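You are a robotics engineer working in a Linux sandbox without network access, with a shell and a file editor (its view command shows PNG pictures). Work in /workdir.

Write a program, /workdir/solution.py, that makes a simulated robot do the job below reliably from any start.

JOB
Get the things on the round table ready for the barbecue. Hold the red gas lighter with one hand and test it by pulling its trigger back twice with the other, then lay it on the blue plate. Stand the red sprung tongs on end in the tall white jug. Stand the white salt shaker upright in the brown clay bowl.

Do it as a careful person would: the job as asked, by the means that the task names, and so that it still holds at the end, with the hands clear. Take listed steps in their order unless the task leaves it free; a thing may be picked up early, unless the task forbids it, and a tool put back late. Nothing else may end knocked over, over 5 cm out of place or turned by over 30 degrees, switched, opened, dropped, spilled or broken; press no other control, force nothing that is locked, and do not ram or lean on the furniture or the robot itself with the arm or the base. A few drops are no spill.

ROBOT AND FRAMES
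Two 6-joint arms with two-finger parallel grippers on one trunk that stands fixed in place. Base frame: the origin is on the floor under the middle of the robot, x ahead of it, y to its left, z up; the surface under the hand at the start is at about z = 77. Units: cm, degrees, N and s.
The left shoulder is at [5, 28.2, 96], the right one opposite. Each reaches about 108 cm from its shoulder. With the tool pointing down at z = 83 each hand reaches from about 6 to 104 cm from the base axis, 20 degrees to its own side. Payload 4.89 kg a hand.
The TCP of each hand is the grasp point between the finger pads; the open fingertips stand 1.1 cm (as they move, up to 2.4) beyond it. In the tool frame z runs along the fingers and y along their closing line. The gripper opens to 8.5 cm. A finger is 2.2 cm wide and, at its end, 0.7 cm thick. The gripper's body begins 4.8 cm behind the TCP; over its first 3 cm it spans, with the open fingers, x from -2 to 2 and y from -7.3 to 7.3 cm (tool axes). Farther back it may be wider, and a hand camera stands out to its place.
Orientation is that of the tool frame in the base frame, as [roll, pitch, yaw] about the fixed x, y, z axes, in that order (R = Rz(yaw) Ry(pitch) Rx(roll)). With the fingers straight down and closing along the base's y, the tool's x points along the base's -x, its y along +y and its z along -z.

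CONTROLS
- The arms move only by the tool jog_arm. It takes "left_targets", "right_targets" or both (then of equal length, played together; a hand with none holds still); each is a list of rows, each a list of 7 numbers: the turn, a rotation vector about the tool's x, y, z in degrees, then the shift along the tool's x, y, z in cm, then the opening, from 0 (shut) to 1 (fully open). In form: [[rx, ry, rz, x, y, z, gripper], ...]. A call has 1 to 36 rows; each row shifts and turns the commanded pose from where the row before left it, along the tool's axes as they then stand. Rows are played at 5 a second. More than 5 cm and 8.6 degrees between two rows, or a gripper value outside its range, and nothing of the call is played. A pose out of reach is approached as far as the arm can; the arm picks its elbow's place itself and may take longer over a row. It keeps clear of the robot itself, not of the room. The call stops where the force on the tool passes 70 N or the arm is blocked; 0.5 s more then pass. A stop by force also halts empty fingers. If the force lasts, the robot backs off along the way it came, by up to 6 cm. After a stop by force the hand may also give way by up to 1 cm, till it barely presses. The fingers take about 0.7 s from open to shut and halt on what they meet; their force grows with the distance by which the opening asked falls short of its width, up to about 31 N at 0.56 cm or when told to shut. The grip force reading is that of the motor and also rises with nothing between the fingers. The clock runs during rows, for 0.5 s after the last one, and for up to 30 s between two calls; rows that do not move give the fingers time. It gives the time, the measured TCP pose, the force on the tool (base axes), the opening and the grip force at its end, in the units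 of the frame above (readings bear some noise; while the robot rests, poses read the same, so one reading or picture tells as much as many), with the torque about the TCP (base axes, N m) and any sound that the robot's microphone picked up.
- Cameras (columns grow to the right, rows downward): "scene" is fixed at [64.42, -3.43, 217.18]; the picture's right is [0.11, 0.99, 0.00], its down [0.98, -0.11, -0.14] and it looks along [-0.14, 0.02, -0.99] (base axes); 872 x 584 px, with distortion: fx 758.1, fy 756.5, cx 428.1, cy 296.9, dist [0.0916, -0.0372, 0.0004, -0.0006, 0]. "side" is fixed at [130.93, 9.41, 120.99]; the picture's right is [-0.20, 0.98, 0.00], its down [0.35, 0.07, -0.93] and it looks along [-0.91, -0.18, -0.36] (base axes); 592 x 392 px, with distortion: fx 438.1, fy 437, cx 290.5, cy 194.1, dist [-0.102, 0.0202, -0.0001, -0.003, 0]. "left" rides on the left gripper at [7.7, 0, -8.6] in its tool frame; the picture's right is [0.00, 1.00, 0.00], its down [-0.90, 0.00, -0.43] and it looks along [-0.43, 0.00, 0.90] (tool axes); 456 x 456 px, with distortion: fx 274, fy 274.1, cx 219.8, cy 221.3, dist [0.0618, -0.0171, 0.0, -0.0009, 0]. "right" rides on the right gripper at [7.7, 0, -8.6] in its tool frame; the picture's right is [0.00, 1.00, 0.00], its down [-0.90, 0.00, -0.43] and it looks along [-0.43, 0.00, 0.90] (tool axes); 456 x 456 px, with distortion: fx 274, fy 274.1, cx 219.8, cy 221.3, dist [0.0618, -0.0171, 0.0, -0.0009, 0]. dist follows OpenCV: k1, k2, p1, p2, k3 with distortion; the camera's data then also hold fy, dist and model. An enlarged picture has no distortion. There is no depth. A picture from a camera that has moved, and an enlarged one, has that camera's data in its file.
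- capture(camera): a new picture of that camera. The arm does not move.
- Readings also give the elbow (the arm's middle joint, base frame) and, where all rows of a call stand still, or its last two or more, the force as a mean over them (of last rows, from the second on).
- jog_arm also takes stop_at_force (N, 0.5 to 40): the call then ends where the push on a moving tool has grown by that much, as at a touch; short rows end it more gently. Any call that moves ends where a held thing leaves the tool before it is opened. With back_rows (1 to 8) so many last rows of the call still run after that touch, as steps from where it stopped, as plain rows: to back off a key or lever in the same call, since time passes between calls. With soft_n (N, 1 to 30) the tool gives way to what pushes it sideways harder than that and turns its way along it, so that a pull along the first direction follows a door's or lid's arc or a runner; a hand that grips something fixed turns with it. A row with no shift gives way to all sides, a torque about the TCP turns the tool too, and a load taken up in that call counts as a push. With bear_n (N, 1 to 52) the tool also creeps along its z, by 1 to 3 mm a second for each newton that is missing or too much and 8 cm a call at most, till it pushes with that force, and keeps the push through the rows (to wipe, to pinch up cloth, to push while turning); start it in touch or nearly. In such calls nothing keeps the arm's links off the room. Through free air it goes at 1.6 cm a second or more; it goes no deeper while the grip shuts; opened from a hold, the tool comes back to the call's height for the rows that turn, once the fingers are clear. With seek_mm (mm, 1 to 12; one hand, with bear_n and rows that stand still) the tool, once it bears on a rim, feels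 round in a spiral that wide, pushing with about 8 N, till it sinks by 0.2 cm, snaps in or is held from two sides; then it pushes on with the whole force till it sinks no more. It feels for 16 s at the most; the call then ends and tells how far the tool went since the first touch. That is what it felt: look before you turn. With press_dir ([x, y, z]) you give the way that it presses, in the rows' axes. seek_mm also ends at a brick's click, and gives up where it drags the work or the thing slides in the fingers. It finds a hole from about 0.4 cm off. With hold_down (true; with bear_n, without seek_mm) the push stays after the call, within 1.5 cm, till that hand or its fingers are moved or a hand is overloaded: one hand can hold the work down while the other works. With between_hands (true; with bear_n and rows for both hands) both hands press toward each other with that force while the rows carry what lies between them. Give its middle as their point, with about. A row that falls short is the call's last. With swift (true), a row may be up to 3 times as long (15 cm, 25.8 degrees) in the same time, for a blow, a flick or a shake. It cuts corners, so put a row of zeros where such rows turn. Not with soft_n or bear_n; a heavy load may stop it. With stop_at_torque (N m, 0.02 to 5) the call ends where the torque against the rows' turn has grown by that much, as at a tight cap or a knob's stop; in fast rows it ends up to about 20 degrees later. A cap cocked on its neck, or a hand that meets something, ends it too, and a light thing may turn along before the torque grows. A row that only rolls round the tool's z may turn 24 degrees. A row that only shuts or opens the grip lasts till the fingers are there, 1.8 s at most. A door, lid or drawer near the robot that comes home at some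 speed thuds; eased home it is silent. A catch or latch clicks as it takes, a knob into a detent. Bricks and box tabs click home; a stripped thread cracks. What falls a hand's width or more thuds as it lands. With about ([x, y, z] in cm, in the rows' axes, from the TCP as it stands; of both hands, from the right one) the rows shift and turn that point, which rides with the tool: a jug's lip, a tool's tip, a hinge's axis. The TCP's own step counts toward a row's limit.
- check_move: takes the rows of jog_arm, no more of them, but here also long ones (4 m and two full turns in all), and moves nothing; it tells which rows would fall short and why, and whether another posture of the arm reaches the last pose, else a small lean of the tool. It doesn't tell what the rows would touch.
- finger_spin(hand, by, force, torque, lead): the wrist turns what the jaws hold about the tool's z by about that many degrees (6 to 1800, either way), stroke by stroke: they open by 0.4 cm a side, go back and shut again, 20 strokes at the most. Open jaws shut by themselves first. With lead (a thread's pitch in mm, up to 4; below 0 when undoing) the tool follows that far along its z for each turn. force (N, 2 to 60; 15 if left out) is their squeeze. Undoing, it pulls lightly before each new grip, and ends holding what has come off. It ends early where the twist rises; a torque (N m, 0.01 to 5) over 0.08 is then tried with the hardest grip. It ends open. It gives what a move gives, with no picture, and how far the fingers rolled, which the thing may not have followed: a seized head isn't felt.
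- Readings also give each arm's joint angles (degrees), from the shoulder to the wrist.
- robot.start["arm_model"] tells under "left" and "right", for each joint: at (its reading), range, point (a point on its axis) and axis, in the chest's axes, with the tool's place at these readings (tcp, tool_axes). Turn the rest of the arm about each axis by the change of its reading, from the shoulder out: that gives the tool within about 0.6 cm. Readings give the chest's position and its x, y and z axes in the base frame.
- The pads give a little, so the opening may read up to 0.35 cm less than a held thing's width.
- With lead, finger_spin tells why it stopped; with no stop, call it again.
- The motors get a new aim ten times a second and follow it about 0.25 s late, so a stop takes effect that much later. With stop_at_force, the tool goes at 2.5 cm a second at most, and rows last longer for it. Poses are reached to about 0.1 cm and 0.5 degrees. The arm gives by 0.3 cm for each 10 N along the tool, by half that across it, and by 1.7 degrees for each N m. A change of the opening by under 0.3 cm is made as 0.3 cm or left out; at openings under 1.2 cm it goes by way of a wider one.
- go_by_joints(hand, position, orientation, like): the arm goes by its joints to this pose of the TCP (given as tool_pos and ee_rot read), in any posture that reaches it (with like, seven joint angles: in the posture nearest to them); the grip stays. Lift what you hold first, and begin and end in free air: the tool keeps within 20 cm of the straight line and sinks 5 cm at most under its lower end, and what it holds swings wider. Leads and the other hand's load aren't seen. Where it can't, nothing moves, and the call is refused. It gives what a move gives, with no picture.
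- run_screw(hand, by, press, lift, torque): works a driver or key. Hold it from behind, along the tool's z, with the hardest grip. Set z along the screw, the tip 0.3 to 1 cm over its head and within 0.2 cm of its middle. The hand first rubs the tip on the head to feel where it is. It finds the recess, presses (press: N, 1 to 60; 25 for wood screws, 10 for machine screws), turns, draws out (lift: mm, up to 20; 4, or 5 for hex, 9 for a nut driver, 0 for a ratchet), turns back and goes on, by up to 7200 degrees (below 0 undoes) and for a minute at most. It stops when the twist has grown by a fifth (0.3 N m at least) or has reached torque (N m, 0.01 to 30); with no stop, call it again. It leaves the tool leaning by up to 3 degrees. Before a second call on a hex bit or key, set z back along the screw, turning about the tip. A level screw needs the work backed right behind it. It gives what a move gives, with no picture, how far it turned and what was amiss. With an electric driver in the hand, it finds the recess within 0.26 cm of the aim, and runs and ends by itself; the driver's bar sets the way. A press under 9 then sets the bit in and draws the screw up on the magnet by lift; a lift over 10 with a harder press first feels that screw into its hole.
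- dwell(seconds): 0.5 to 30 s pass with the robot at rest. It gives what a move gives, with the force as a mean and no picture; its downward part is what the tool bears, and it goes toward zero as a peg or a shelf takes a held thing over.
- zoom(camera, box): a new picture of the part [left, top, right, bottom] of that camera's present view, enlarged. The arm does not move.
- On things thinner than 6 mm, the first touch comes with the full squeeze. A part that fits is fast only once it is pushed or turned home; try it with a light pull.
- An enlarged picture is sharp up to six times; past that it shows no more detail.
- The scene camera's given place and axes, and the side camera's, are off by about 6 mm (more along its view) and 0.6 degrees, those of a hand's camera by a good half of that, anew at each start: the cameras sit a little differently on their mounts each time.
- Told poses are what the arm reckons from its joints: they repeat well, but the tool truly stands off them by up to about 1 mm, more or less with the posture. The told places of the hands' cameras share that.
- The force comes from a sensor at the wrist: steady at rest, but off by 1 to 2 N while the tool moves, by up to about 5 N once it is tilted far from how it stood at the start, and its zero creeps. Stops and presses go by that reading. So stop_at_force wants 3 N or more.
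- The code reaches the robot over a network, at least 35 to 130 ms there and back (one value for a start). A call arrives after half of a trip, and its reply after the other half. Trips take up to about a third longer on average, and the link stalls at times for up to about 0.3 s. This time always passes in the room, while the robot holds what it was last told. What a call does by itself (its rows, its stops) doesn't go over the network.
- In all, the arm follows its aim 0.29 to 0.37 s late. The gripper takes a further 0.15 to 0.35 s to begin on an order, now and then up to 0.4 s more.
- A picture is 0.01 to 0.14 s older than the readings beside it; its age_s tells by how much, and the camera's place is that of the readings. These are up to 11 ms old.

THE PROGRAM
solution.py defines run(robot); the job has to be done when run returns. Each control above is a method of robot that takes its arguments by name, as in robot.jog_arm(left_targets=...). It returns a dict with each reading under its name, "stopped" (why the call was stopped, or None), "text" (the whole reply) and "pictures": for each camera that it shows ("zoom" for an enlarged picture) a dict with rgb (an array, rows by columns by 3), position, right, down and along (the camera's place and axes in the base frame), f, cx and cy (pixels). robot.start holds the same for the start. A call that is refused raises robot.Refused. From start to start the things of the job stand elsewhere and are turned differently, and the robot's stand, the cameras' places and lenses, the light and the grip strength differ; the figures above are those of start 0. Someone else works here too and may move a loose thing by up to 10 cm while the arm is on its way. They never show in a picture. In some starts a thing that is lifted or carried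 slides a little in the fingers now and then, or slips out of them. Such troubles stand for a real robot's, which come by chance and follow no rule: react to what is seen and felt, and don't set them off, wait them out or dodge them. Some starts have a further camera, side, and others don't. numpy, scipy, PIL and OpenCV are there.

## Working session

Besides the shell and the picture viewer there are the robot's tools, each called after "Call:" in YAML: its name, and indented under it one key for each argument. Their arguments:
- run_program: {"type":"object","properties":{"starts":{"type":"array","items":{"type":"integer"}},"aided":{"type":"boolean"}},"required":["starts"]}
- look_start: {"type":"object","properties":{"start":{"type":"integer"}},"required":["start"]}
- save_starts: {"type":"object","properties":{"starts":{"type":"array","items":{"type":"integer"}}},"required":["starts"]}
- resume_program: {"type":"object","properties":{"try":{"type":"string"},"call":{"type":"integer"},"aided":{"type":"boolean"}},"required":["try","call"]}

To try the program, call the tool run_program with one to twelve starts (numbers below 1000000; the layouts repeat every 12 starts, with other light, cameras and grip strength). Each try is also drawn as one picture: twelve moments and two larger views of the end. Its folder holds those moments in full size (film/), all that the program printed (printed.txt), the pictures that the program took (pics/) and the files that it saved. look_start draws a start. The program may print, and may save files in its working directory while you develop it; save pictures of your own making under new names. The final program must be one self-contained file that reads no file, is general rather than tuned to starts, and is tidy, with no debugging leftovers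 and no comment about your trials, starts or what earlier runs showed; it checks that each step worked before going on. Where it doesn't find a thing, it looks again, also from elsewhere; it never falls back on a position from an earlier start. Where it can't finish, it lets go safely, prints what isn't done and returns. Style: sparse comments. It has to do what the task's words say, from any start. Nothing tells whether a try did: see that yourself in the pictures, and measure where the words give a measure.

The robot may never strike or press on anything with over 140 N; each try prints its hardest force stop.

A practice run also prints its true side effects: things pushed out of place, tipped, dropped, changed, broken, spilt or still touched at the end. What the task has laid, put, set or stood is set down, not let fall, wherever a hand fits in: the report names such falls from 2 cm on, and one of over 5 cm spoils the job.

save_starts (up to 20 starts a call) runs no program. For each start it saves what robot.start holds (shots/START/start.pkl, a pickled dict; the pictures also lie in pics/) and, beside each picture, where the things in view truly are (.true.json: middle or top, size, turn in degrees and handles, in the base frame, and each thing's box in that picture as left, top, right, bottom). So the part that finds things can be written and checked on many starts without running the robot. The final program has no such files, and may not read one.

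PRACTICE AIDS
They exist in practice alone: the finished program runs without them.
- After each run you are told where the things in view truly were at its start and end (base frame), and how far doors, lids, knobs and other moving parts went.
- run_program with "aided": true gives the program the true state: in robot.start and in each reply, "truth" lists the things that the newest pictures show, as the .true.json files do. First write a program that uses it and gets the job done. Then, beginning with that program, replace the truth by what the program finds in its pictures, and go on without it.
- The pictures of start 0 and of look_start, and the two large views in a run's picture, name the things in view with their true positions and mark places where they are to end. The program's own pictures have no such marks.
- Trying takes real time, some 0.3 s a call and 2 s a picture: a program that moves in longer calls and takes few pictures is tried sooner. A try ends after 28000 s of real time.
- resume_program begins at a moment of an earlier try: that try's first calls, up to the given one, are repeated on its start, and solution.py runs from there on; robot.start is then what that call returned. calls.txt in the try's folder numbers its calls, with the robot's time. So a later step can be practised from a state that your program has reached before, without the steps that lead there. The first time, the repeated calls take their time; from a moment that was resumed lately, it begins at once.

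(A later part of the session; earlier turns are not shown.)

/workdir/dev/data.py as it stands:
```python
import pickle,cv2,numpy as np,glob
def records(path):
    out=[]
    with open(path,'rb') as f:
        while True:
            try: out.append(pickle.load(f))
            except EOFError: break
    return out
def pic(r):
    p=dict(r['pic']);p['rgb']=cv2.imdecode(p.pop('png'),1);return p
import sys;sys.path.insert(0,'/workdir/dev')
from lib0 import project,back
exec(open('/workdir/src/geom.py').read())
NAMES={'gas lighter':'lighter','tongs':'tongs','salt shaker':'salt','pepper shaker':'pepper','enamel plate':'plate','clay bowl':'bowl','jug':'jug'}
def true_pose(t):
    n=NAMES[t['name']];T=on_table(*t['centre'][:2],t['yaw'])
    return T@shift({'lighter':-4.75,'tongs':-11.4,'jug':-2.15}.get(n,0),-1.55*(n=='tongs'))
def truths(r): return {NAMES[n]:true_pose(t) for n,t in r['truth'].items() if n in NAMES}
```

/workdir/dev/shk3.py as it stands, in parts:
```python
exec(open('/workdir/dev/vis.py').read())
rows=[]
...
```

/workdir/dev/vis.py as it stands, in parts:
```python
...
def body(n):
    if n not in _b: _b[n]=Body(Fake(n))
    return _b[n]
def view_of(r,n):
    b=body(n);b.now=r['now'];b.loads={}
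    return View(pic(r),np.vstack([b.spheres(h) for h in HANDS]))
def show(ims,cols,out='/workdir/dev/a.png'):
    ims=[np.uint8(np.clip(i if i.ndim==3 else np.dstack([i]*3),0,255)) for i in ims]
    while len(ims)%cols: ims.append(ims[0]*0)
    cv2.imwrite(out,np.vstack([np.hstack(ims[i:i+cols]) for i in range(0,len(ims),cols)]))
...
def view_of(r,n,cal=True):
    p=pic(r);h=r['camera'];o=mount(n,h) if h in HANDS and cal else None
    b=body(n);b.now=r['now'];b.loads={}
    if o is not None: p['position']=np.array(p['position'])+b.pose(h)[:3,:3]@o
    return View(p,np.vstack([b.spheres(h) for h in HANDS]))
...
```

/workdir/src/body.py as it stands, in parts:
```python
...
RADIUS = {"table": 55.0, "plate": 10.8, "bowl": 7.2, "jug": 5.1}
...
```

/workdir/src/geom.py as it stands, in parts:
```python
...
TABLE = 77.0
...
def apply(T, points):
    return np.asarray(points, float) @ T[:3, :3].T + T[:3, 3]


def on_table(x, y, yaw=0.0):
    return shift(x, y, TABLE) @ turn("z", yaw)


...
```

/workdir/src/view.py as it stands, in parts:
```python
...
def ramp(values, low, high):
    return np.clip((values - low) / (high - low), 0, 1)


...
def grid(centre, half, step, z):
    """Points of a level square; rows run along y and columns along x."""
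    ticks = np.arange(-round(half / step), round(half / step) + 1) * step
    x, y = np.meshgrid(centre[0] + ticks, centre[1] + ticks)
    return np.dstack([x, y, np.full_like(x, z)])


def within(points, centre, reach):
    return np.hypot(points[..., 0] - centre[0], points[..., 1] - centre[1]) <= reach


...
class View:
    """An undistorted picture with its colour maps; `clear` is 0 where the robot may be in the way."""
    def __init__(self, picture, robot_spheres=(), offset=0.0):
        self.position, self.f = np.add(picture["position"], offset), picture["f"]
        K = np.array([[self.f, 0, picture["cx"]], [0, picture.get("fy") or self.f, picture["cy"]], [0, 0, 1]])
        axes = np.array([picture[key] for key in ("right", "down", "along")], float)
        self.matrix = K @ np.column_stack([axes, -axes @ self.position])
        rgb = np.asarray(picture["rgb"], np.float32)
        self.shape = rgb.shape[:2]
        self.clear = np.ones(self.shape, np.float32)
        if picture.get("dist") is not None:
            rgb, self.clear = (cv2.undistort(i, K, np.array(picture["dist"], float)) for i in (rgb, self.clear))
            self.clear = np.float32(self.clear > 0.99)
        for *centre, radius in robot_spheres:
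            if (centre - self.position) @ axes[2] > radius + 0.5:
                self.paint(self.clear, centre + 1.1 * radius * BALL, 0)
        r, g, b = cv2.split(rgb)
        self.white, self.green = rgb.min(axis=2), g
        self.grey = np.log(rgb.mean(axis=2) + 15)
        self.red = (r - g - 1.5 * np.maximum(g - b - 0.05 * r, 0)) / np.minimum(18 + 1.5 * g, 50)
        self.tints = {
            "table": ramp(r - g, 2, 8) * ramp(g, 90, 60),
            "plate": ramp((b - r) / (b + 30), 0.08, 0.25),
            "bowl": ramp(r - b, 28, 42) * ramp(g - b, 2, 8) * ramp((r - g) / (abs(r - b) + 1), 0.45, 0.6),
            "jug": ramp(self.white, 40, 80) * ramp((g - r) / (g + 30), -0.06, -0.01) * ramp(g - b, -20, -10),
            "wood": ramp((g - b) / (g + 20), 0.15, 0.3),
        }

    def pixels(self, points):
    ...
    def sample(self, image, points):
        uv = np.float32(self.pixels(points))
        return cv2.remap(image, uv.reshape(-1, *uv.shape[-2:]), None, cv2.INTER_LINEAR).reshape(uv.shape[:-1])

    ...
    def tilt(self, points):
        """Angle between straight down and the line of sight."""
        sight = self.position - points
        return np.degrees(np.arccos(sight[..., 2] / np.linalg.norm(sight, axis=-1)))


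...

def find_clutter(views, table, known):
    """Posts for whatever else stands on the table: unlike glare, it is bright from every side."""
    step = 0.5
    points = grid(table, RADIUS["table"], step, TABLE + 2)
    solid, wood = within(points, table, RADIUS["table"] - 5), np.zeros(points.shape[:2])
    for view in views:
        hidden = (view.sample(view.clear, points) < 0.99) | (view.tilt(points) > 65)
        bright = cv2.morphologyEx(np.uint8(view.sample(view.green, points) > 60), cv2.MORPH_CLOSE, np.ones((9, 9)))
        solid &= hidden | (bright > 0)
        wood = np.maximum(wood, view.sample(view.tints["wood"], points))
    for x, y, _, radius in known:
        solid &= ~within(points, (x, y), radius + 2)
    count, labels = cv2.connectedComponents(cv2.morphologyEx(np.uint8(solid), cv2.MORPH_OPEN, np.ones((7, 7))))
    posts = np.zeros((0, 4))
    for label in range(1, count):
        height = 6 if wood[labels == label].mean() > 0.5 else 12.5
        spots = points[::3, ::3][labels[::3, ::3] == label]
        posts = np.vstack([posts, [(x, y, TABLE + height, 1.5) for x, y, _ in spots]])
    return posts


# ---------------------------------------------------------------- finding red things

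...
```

View /workdir/start0/pics/000_scene.png

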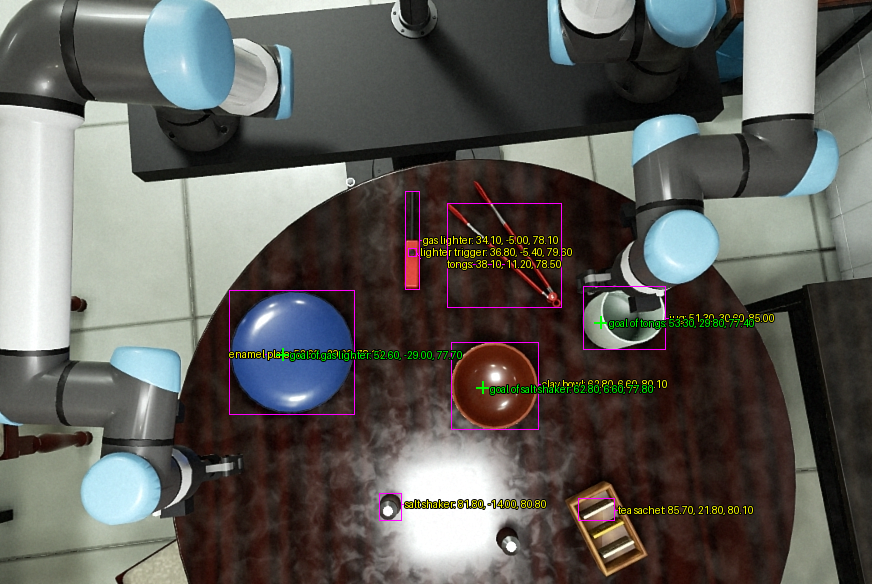

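```bash
cd /workdir && cat > /tmp/c.py <<'E'
exec(open('/workdir/dev/vis.py').read())
ims=[]
for n in range(12):
    R=records(f'runs/009_start{n}/data.pkl');r=R[-1]
    sc=[x for x in R if x['camera']=='scene'][0]
    v=View(pic(sc));P=grid(r['table'],58,0.35,TABLE+2)
    p=pic(sc);K=np.array([[p['f'],0,p['cx']],[0,p['fy'],p['cy']],[0,0,1]]);rgb=cv2.undistort(p['rgb'],K,np.array(p['dist']))
    im=np.dstack([v.sample(np.float32(rgb[...,c]),P) for c in (2,1,0)]).copy()
    o=P[0,0,:2]
    for x,y,z,rad in r['clutter']: cv2.circle(im,(int((x-o[0])/.35),int((y-o[1])/.35)),2,(0,255,0) if z<85 else (255,0,255),-1)
    cv2.circle(im,(int(58/.35),int(58/.35)),int(55/.35),(0,255,255),1)
    others={k:(t['centre'],t['size']) for k,t in r['truth'].items() if k not in NAMES and 'trigger' not in k}
    print(n,r['table'].round(1),len(r['clutter']),others)
    cv2.putText(im,str(n),(5,20),0,.7,(0,255,255),2);ims.append(im)
show(ims,4)
E
python3 /tmp/c.py
```

```text
0 [73.4  4.4] 105 {'tea sachet': ([92.3, 24.2, 80.1], [5.8, 0.5, 5.0]), 'sachet box': ([89.0, 23.0, 79.7], [13.0, 8.0, 5.5])}
1 [75.6  2.2] 259 {'tea sachet': ([92.3, 24.2, 80.1], [5.8, 0.5, 5.0]), 'sachet box': ([89.0, 23.0, 79.7], [13.0, 8.0, 5.5])}
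2 [80.  -2.2] 140 {'tea sachet': ([97.3, 19.2, 80.1], [5.8, 0.5, 5.0]), 'sachet box': ([94.0, 18.0, 79.7], [13.0, 8.0, 5.5]), 'sugar jar': ([110.0, 17.0, 83.0], [9.0, 8.7, 12.0])}
3 [76.7 23.1] 68 {'tea sachet': ([69.9, 44.2, 80.1], [5.8, 0.5, 5.0]), 'sachet box': ([71.4, 47.4, 79.7], [13.0, 8.0, 5.5]), 'sugar jar': ([83.5, 58.0, 83.0], [9.0, 8.7, 12.0])}
4 [ 80.  -19.8] 96 {'tea sachet': ([100.8, -13.3, 80.1], [5.8, 0.5, 5.0]), 'sachet box': ([104.0, -14.8, 79.7], [13.0, 8.0, 5.5]), 'sugar jar': ([114.6, -26.8, 83.0], [9.0, 8.7, 12.0])}
5 [78.9  4.4] 98 {'tea sachet': ([97.3, 24.2, 80.1], [5.8, 0.5, 5.0]), 'sachet box': ([94.0, 23.0, 79.7], [13.0, 8.0, 5.5])}
6 [73.4  7.7] 80 {'tea sachet': ([85.7, 26.8, 80.1], [5.8, 0.5, 5.0]), 'sachet box': ([89.0, 28.0, 79.7], [13.0, 8.0, 5.5]), 'sugar jar': ([105.0, 27.0, 83.0], [9.0, 8.7, 12.0])}
7 [78.9 -2.2] 96 {'tea sachet': ([97.3, 19.2, 80.1], [5.8, 0.5, 5.0]), 'sachet box': ([94.0, 18.0, 79.7], [13.0, 8.0, 5.5]), 'sugar jar': ([110.0, 17.0, 83.0], [9.0, 8.7, 12.0])}
8 [75.6  2.2] 150 {'tea sachet': ([92.3, 24.2, 80.1], [5.8, 0.5, 5.0]), 'sachet box': ([89.0, 23.0, 79.7], [13.0, 8.0, 5.5]), 'sugar jar': ([105.0, 22.0, 83.0], [9.0, 8.7, 12.0])}
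9 [80.   3.3] 294 {'tea sachet': ([97.3, 24.2, 80.1], [5.8, 0.5, 5.0]), 'sachet box': ([94.0, 23.0, 79.7], [13.0, 8.0, 5.5]), 'sugar jar': ([110.0, 22.0, 83.0], [9.0, 8.7, 12.0])}
10 [ 80.  -19.8] 152 {'tea sachet': ([107.1, -16.3, 80.1], [5.8, 0.5, 5.0]), 'sachet box': ([103.9, -14.8, 79.7], [13.0, 8.0, 5.5]), 'sugar jar': ([114.6, -26.9, 83.0], [9.0, 8.7, 12.0])}
11 [75.6  0. ] 476 {'tea sachet': ([92.3, 19.2, 80.1], [5.8, 0.5, 5.0]), 'sachet box': ([89.0, 18.0, 79.7], [13.0, 8.0, 5.5]), 'sugar jar': ([105.0, 17.0, 83.0], [9.0, 8.7, 12.0])}
```

View /workdir/dev/a.png

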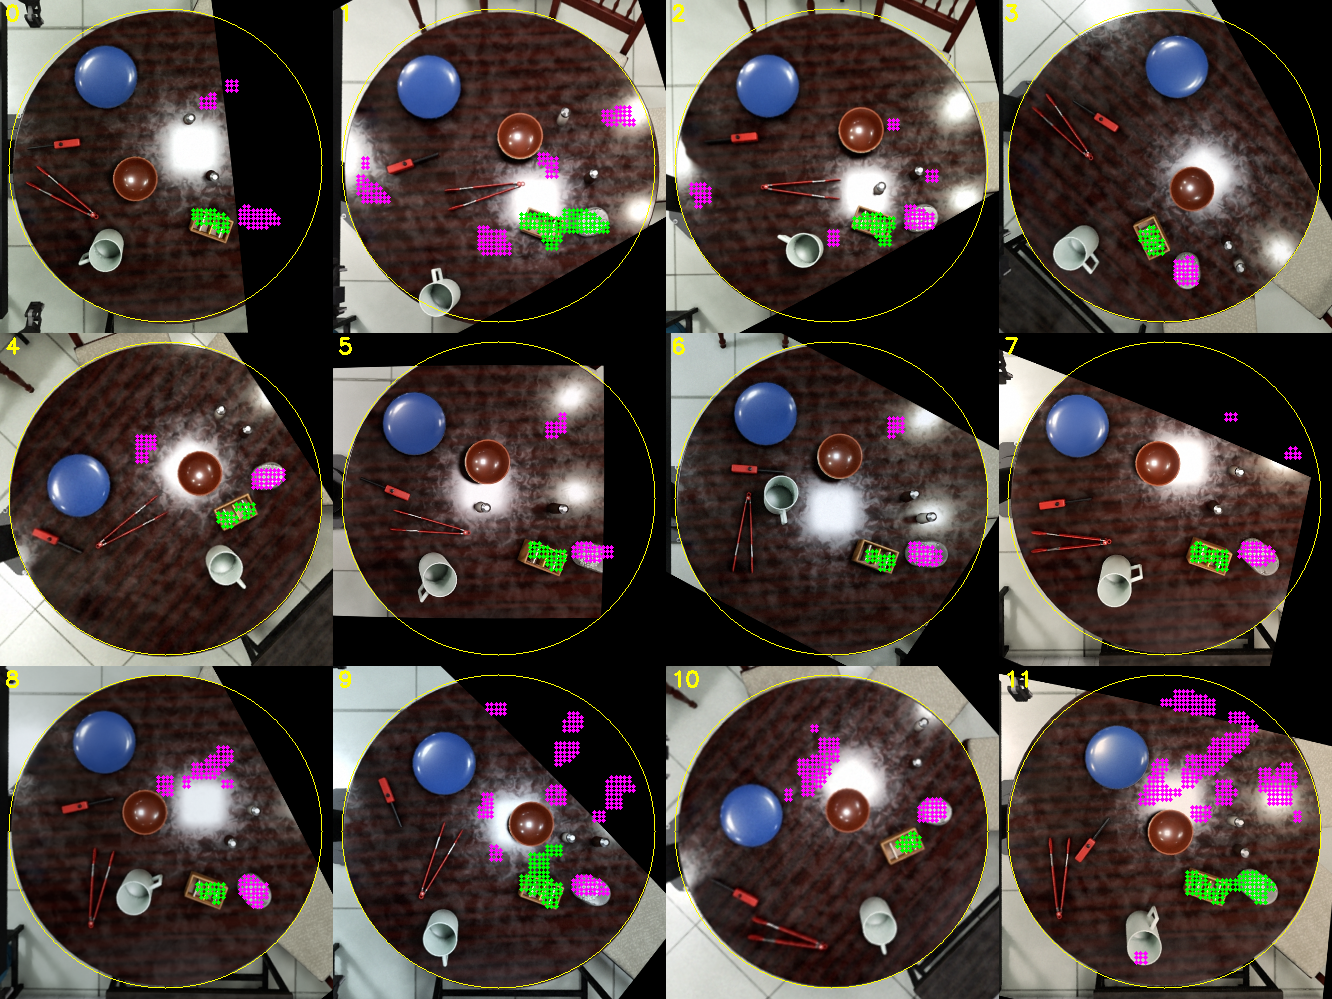

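```bash
cd /workdir && cat > /tmp/c.py <<'E'
exec(open('/workdir/dev/vis.py').read())
ims=[]
for n in (11,9):
    R=records(f'runs/009_start{n}/data.pkl')
    print([(x['camera'],x['call']) for x in R])
    for x in R[3:9]:
        ims.append(cv2.resize(pic(x)['rgb'][...,::-1],(330,330),interpolation=cv2.INTER_AREA))
show(ims,4)
E
python3 /tmp/c.py
```

```text
[('right', 1), ('left', 3), ('scene', 5), ('right', 7), ('right', 9), ('right', 11), ('left', 14), ('left', 16), ('left', 18), ('right', 21)]
[('right', 1), ('left', 3), ('scene', 5), ('right', 7), ('right', 9), ('right', 11), ('left', 14), ('left', 16), ('left', 18), ('left', 20)]
```

View /workdir/dev/a.png

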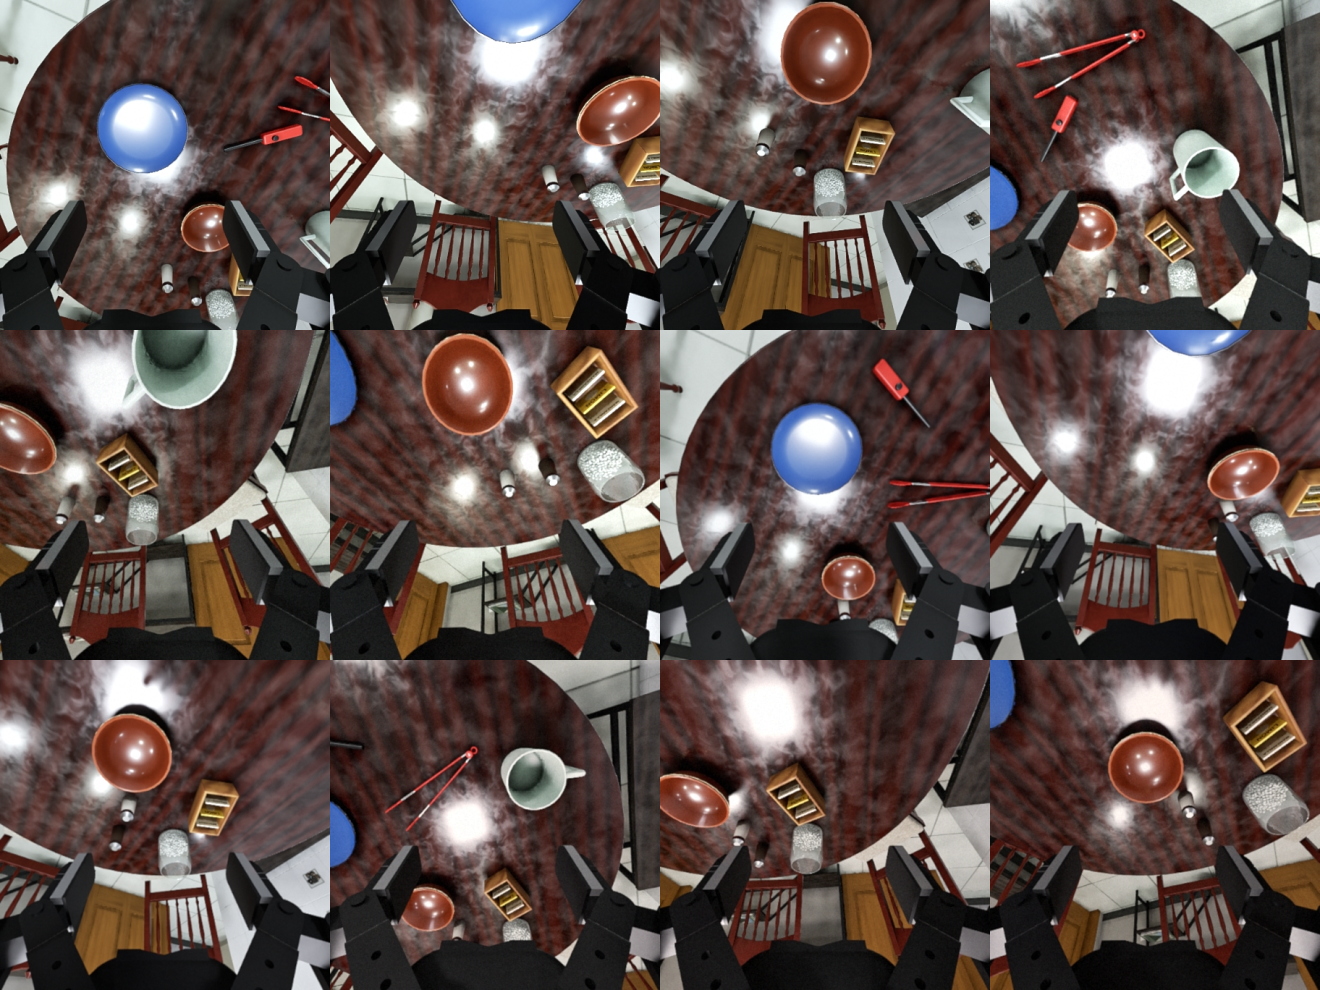

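```bash
cd /workdir && python3 - <<'E'
s=open('src/view.py').read()
a=s.index('def find_clutter');b=s.index('# ---------------------------------------------------------------- finding red')
s=s[:a]+'''def find_clutter(views, table, known):
    """Posts for other things, low wooden or tall pale ones; unlike glare, they show in one place from all sides."""
    posts = []
    for tint, level, height in (("wood", 5, 6), ("pale", 4, 12.5)):
        points = grid(table, RADIUS["table"], 0.5, TABLE + level)
        votes = seen = 0
        for view in views:
            clear = (view.sample(view.clear, points) > 0.99) & (view.tilt(points) < 65)
            tinted = cv2.morphologyEx(view.sample(view.tints[tint], points), cv2.MORPH_CLOSE, np.ones((7, 7)))
            votes, seen = votes + tinted * clear, seen + clear
        solid = within(points, table, RADIUS["table"] - 5) & (votes > 0.7 * seen + 0.4)
        for x, y, _, radius in known:
            solid &= ~within(points, (x, y), radius + 2)
        solid = cv2.morphologyEx(np.uint8(solid), cv2.MORPH_OPEN, np.ones((7, 7)))
        posts += [(x, y, TABLE + height, 2.0) for x, y, _ in points[::3, ::3][solid[::3, ::3] > 0]]
    return np.reshape(posts, (-1, 4))


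'''+s[b:]
s=s.replace('''            "wood": ramp((g - b) / (g + 20), 0.15, 0.3),
''','''            "wood": ramp((g - b) / (g + 20), 0.15, 0.3),
            "pale": ramp(self.white, 50, 80) * ramp((g - r) / (g + 30), -0.07, -0.02),
''')
open('src/view.py','w').write(s)
E
cat > /tmp/c.py <<'E'
exec(open('/workdir/dev/vis.py').read())
ims=[]
for n in range(12):
    R=records(f'runs/009_start{n}/data.pkl');r=R[-1]
    sc=[x for x in R if x['camera']=='scene'][0]
    views=[view_of(x,n) for x in R[2:9]]
    b=body(n);b.things=r['things'];cl=find_clutter(views,r['table'],b.posts())
    v=View(pic(sc));P=grid(r['table'],58,0.35,TABLE+2)
    p=pic(sc);K=np.array([[p['f'],0,p['cx']],[0,p['fy'],p['cy']],[0,0,1]]);rgb=cv2.undistort(p['rgb'],K,np.array(p['dist']))
    im=np.dstack([v.sample(np.float32(rgb[...,c]),P) for c in (2,1,0)]).copy()*0.5
    o=P[0,0,:2];px=lambda x,y:(int((x-o[0])/.35),int((y-o[1])/.35))
    for x,y,z,rad in cl: cv2.circle(im,px(x,y),int(rad/.35),(0,200,0) if z<85 else (200,0,200),-1)
    for k,t in r['truth'].items():
        if k=='sugar jar': cv2.circle(im,px(*t['centre'][:2]),int(4.5/.35),(255,255,255),1)
        if k=='sachet box': cv2.polylines(im,[np.array([px(*q[:2]) for q in apply(on_table(*t['centre'][:2],t['yaw']),[(6.5,4,0),(6.5,-4,0),(-6.5,-4,0),(-6.5,4,0)])])],True,(255,255,255),1)
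    cv2.putText(im,str(n),(5,20),0,.7,(0,255,255),2);ims.append(im[40:-20,60:])
show(ims,4)
E
python3 /tmp/c.py
```

```text
(no output)
```

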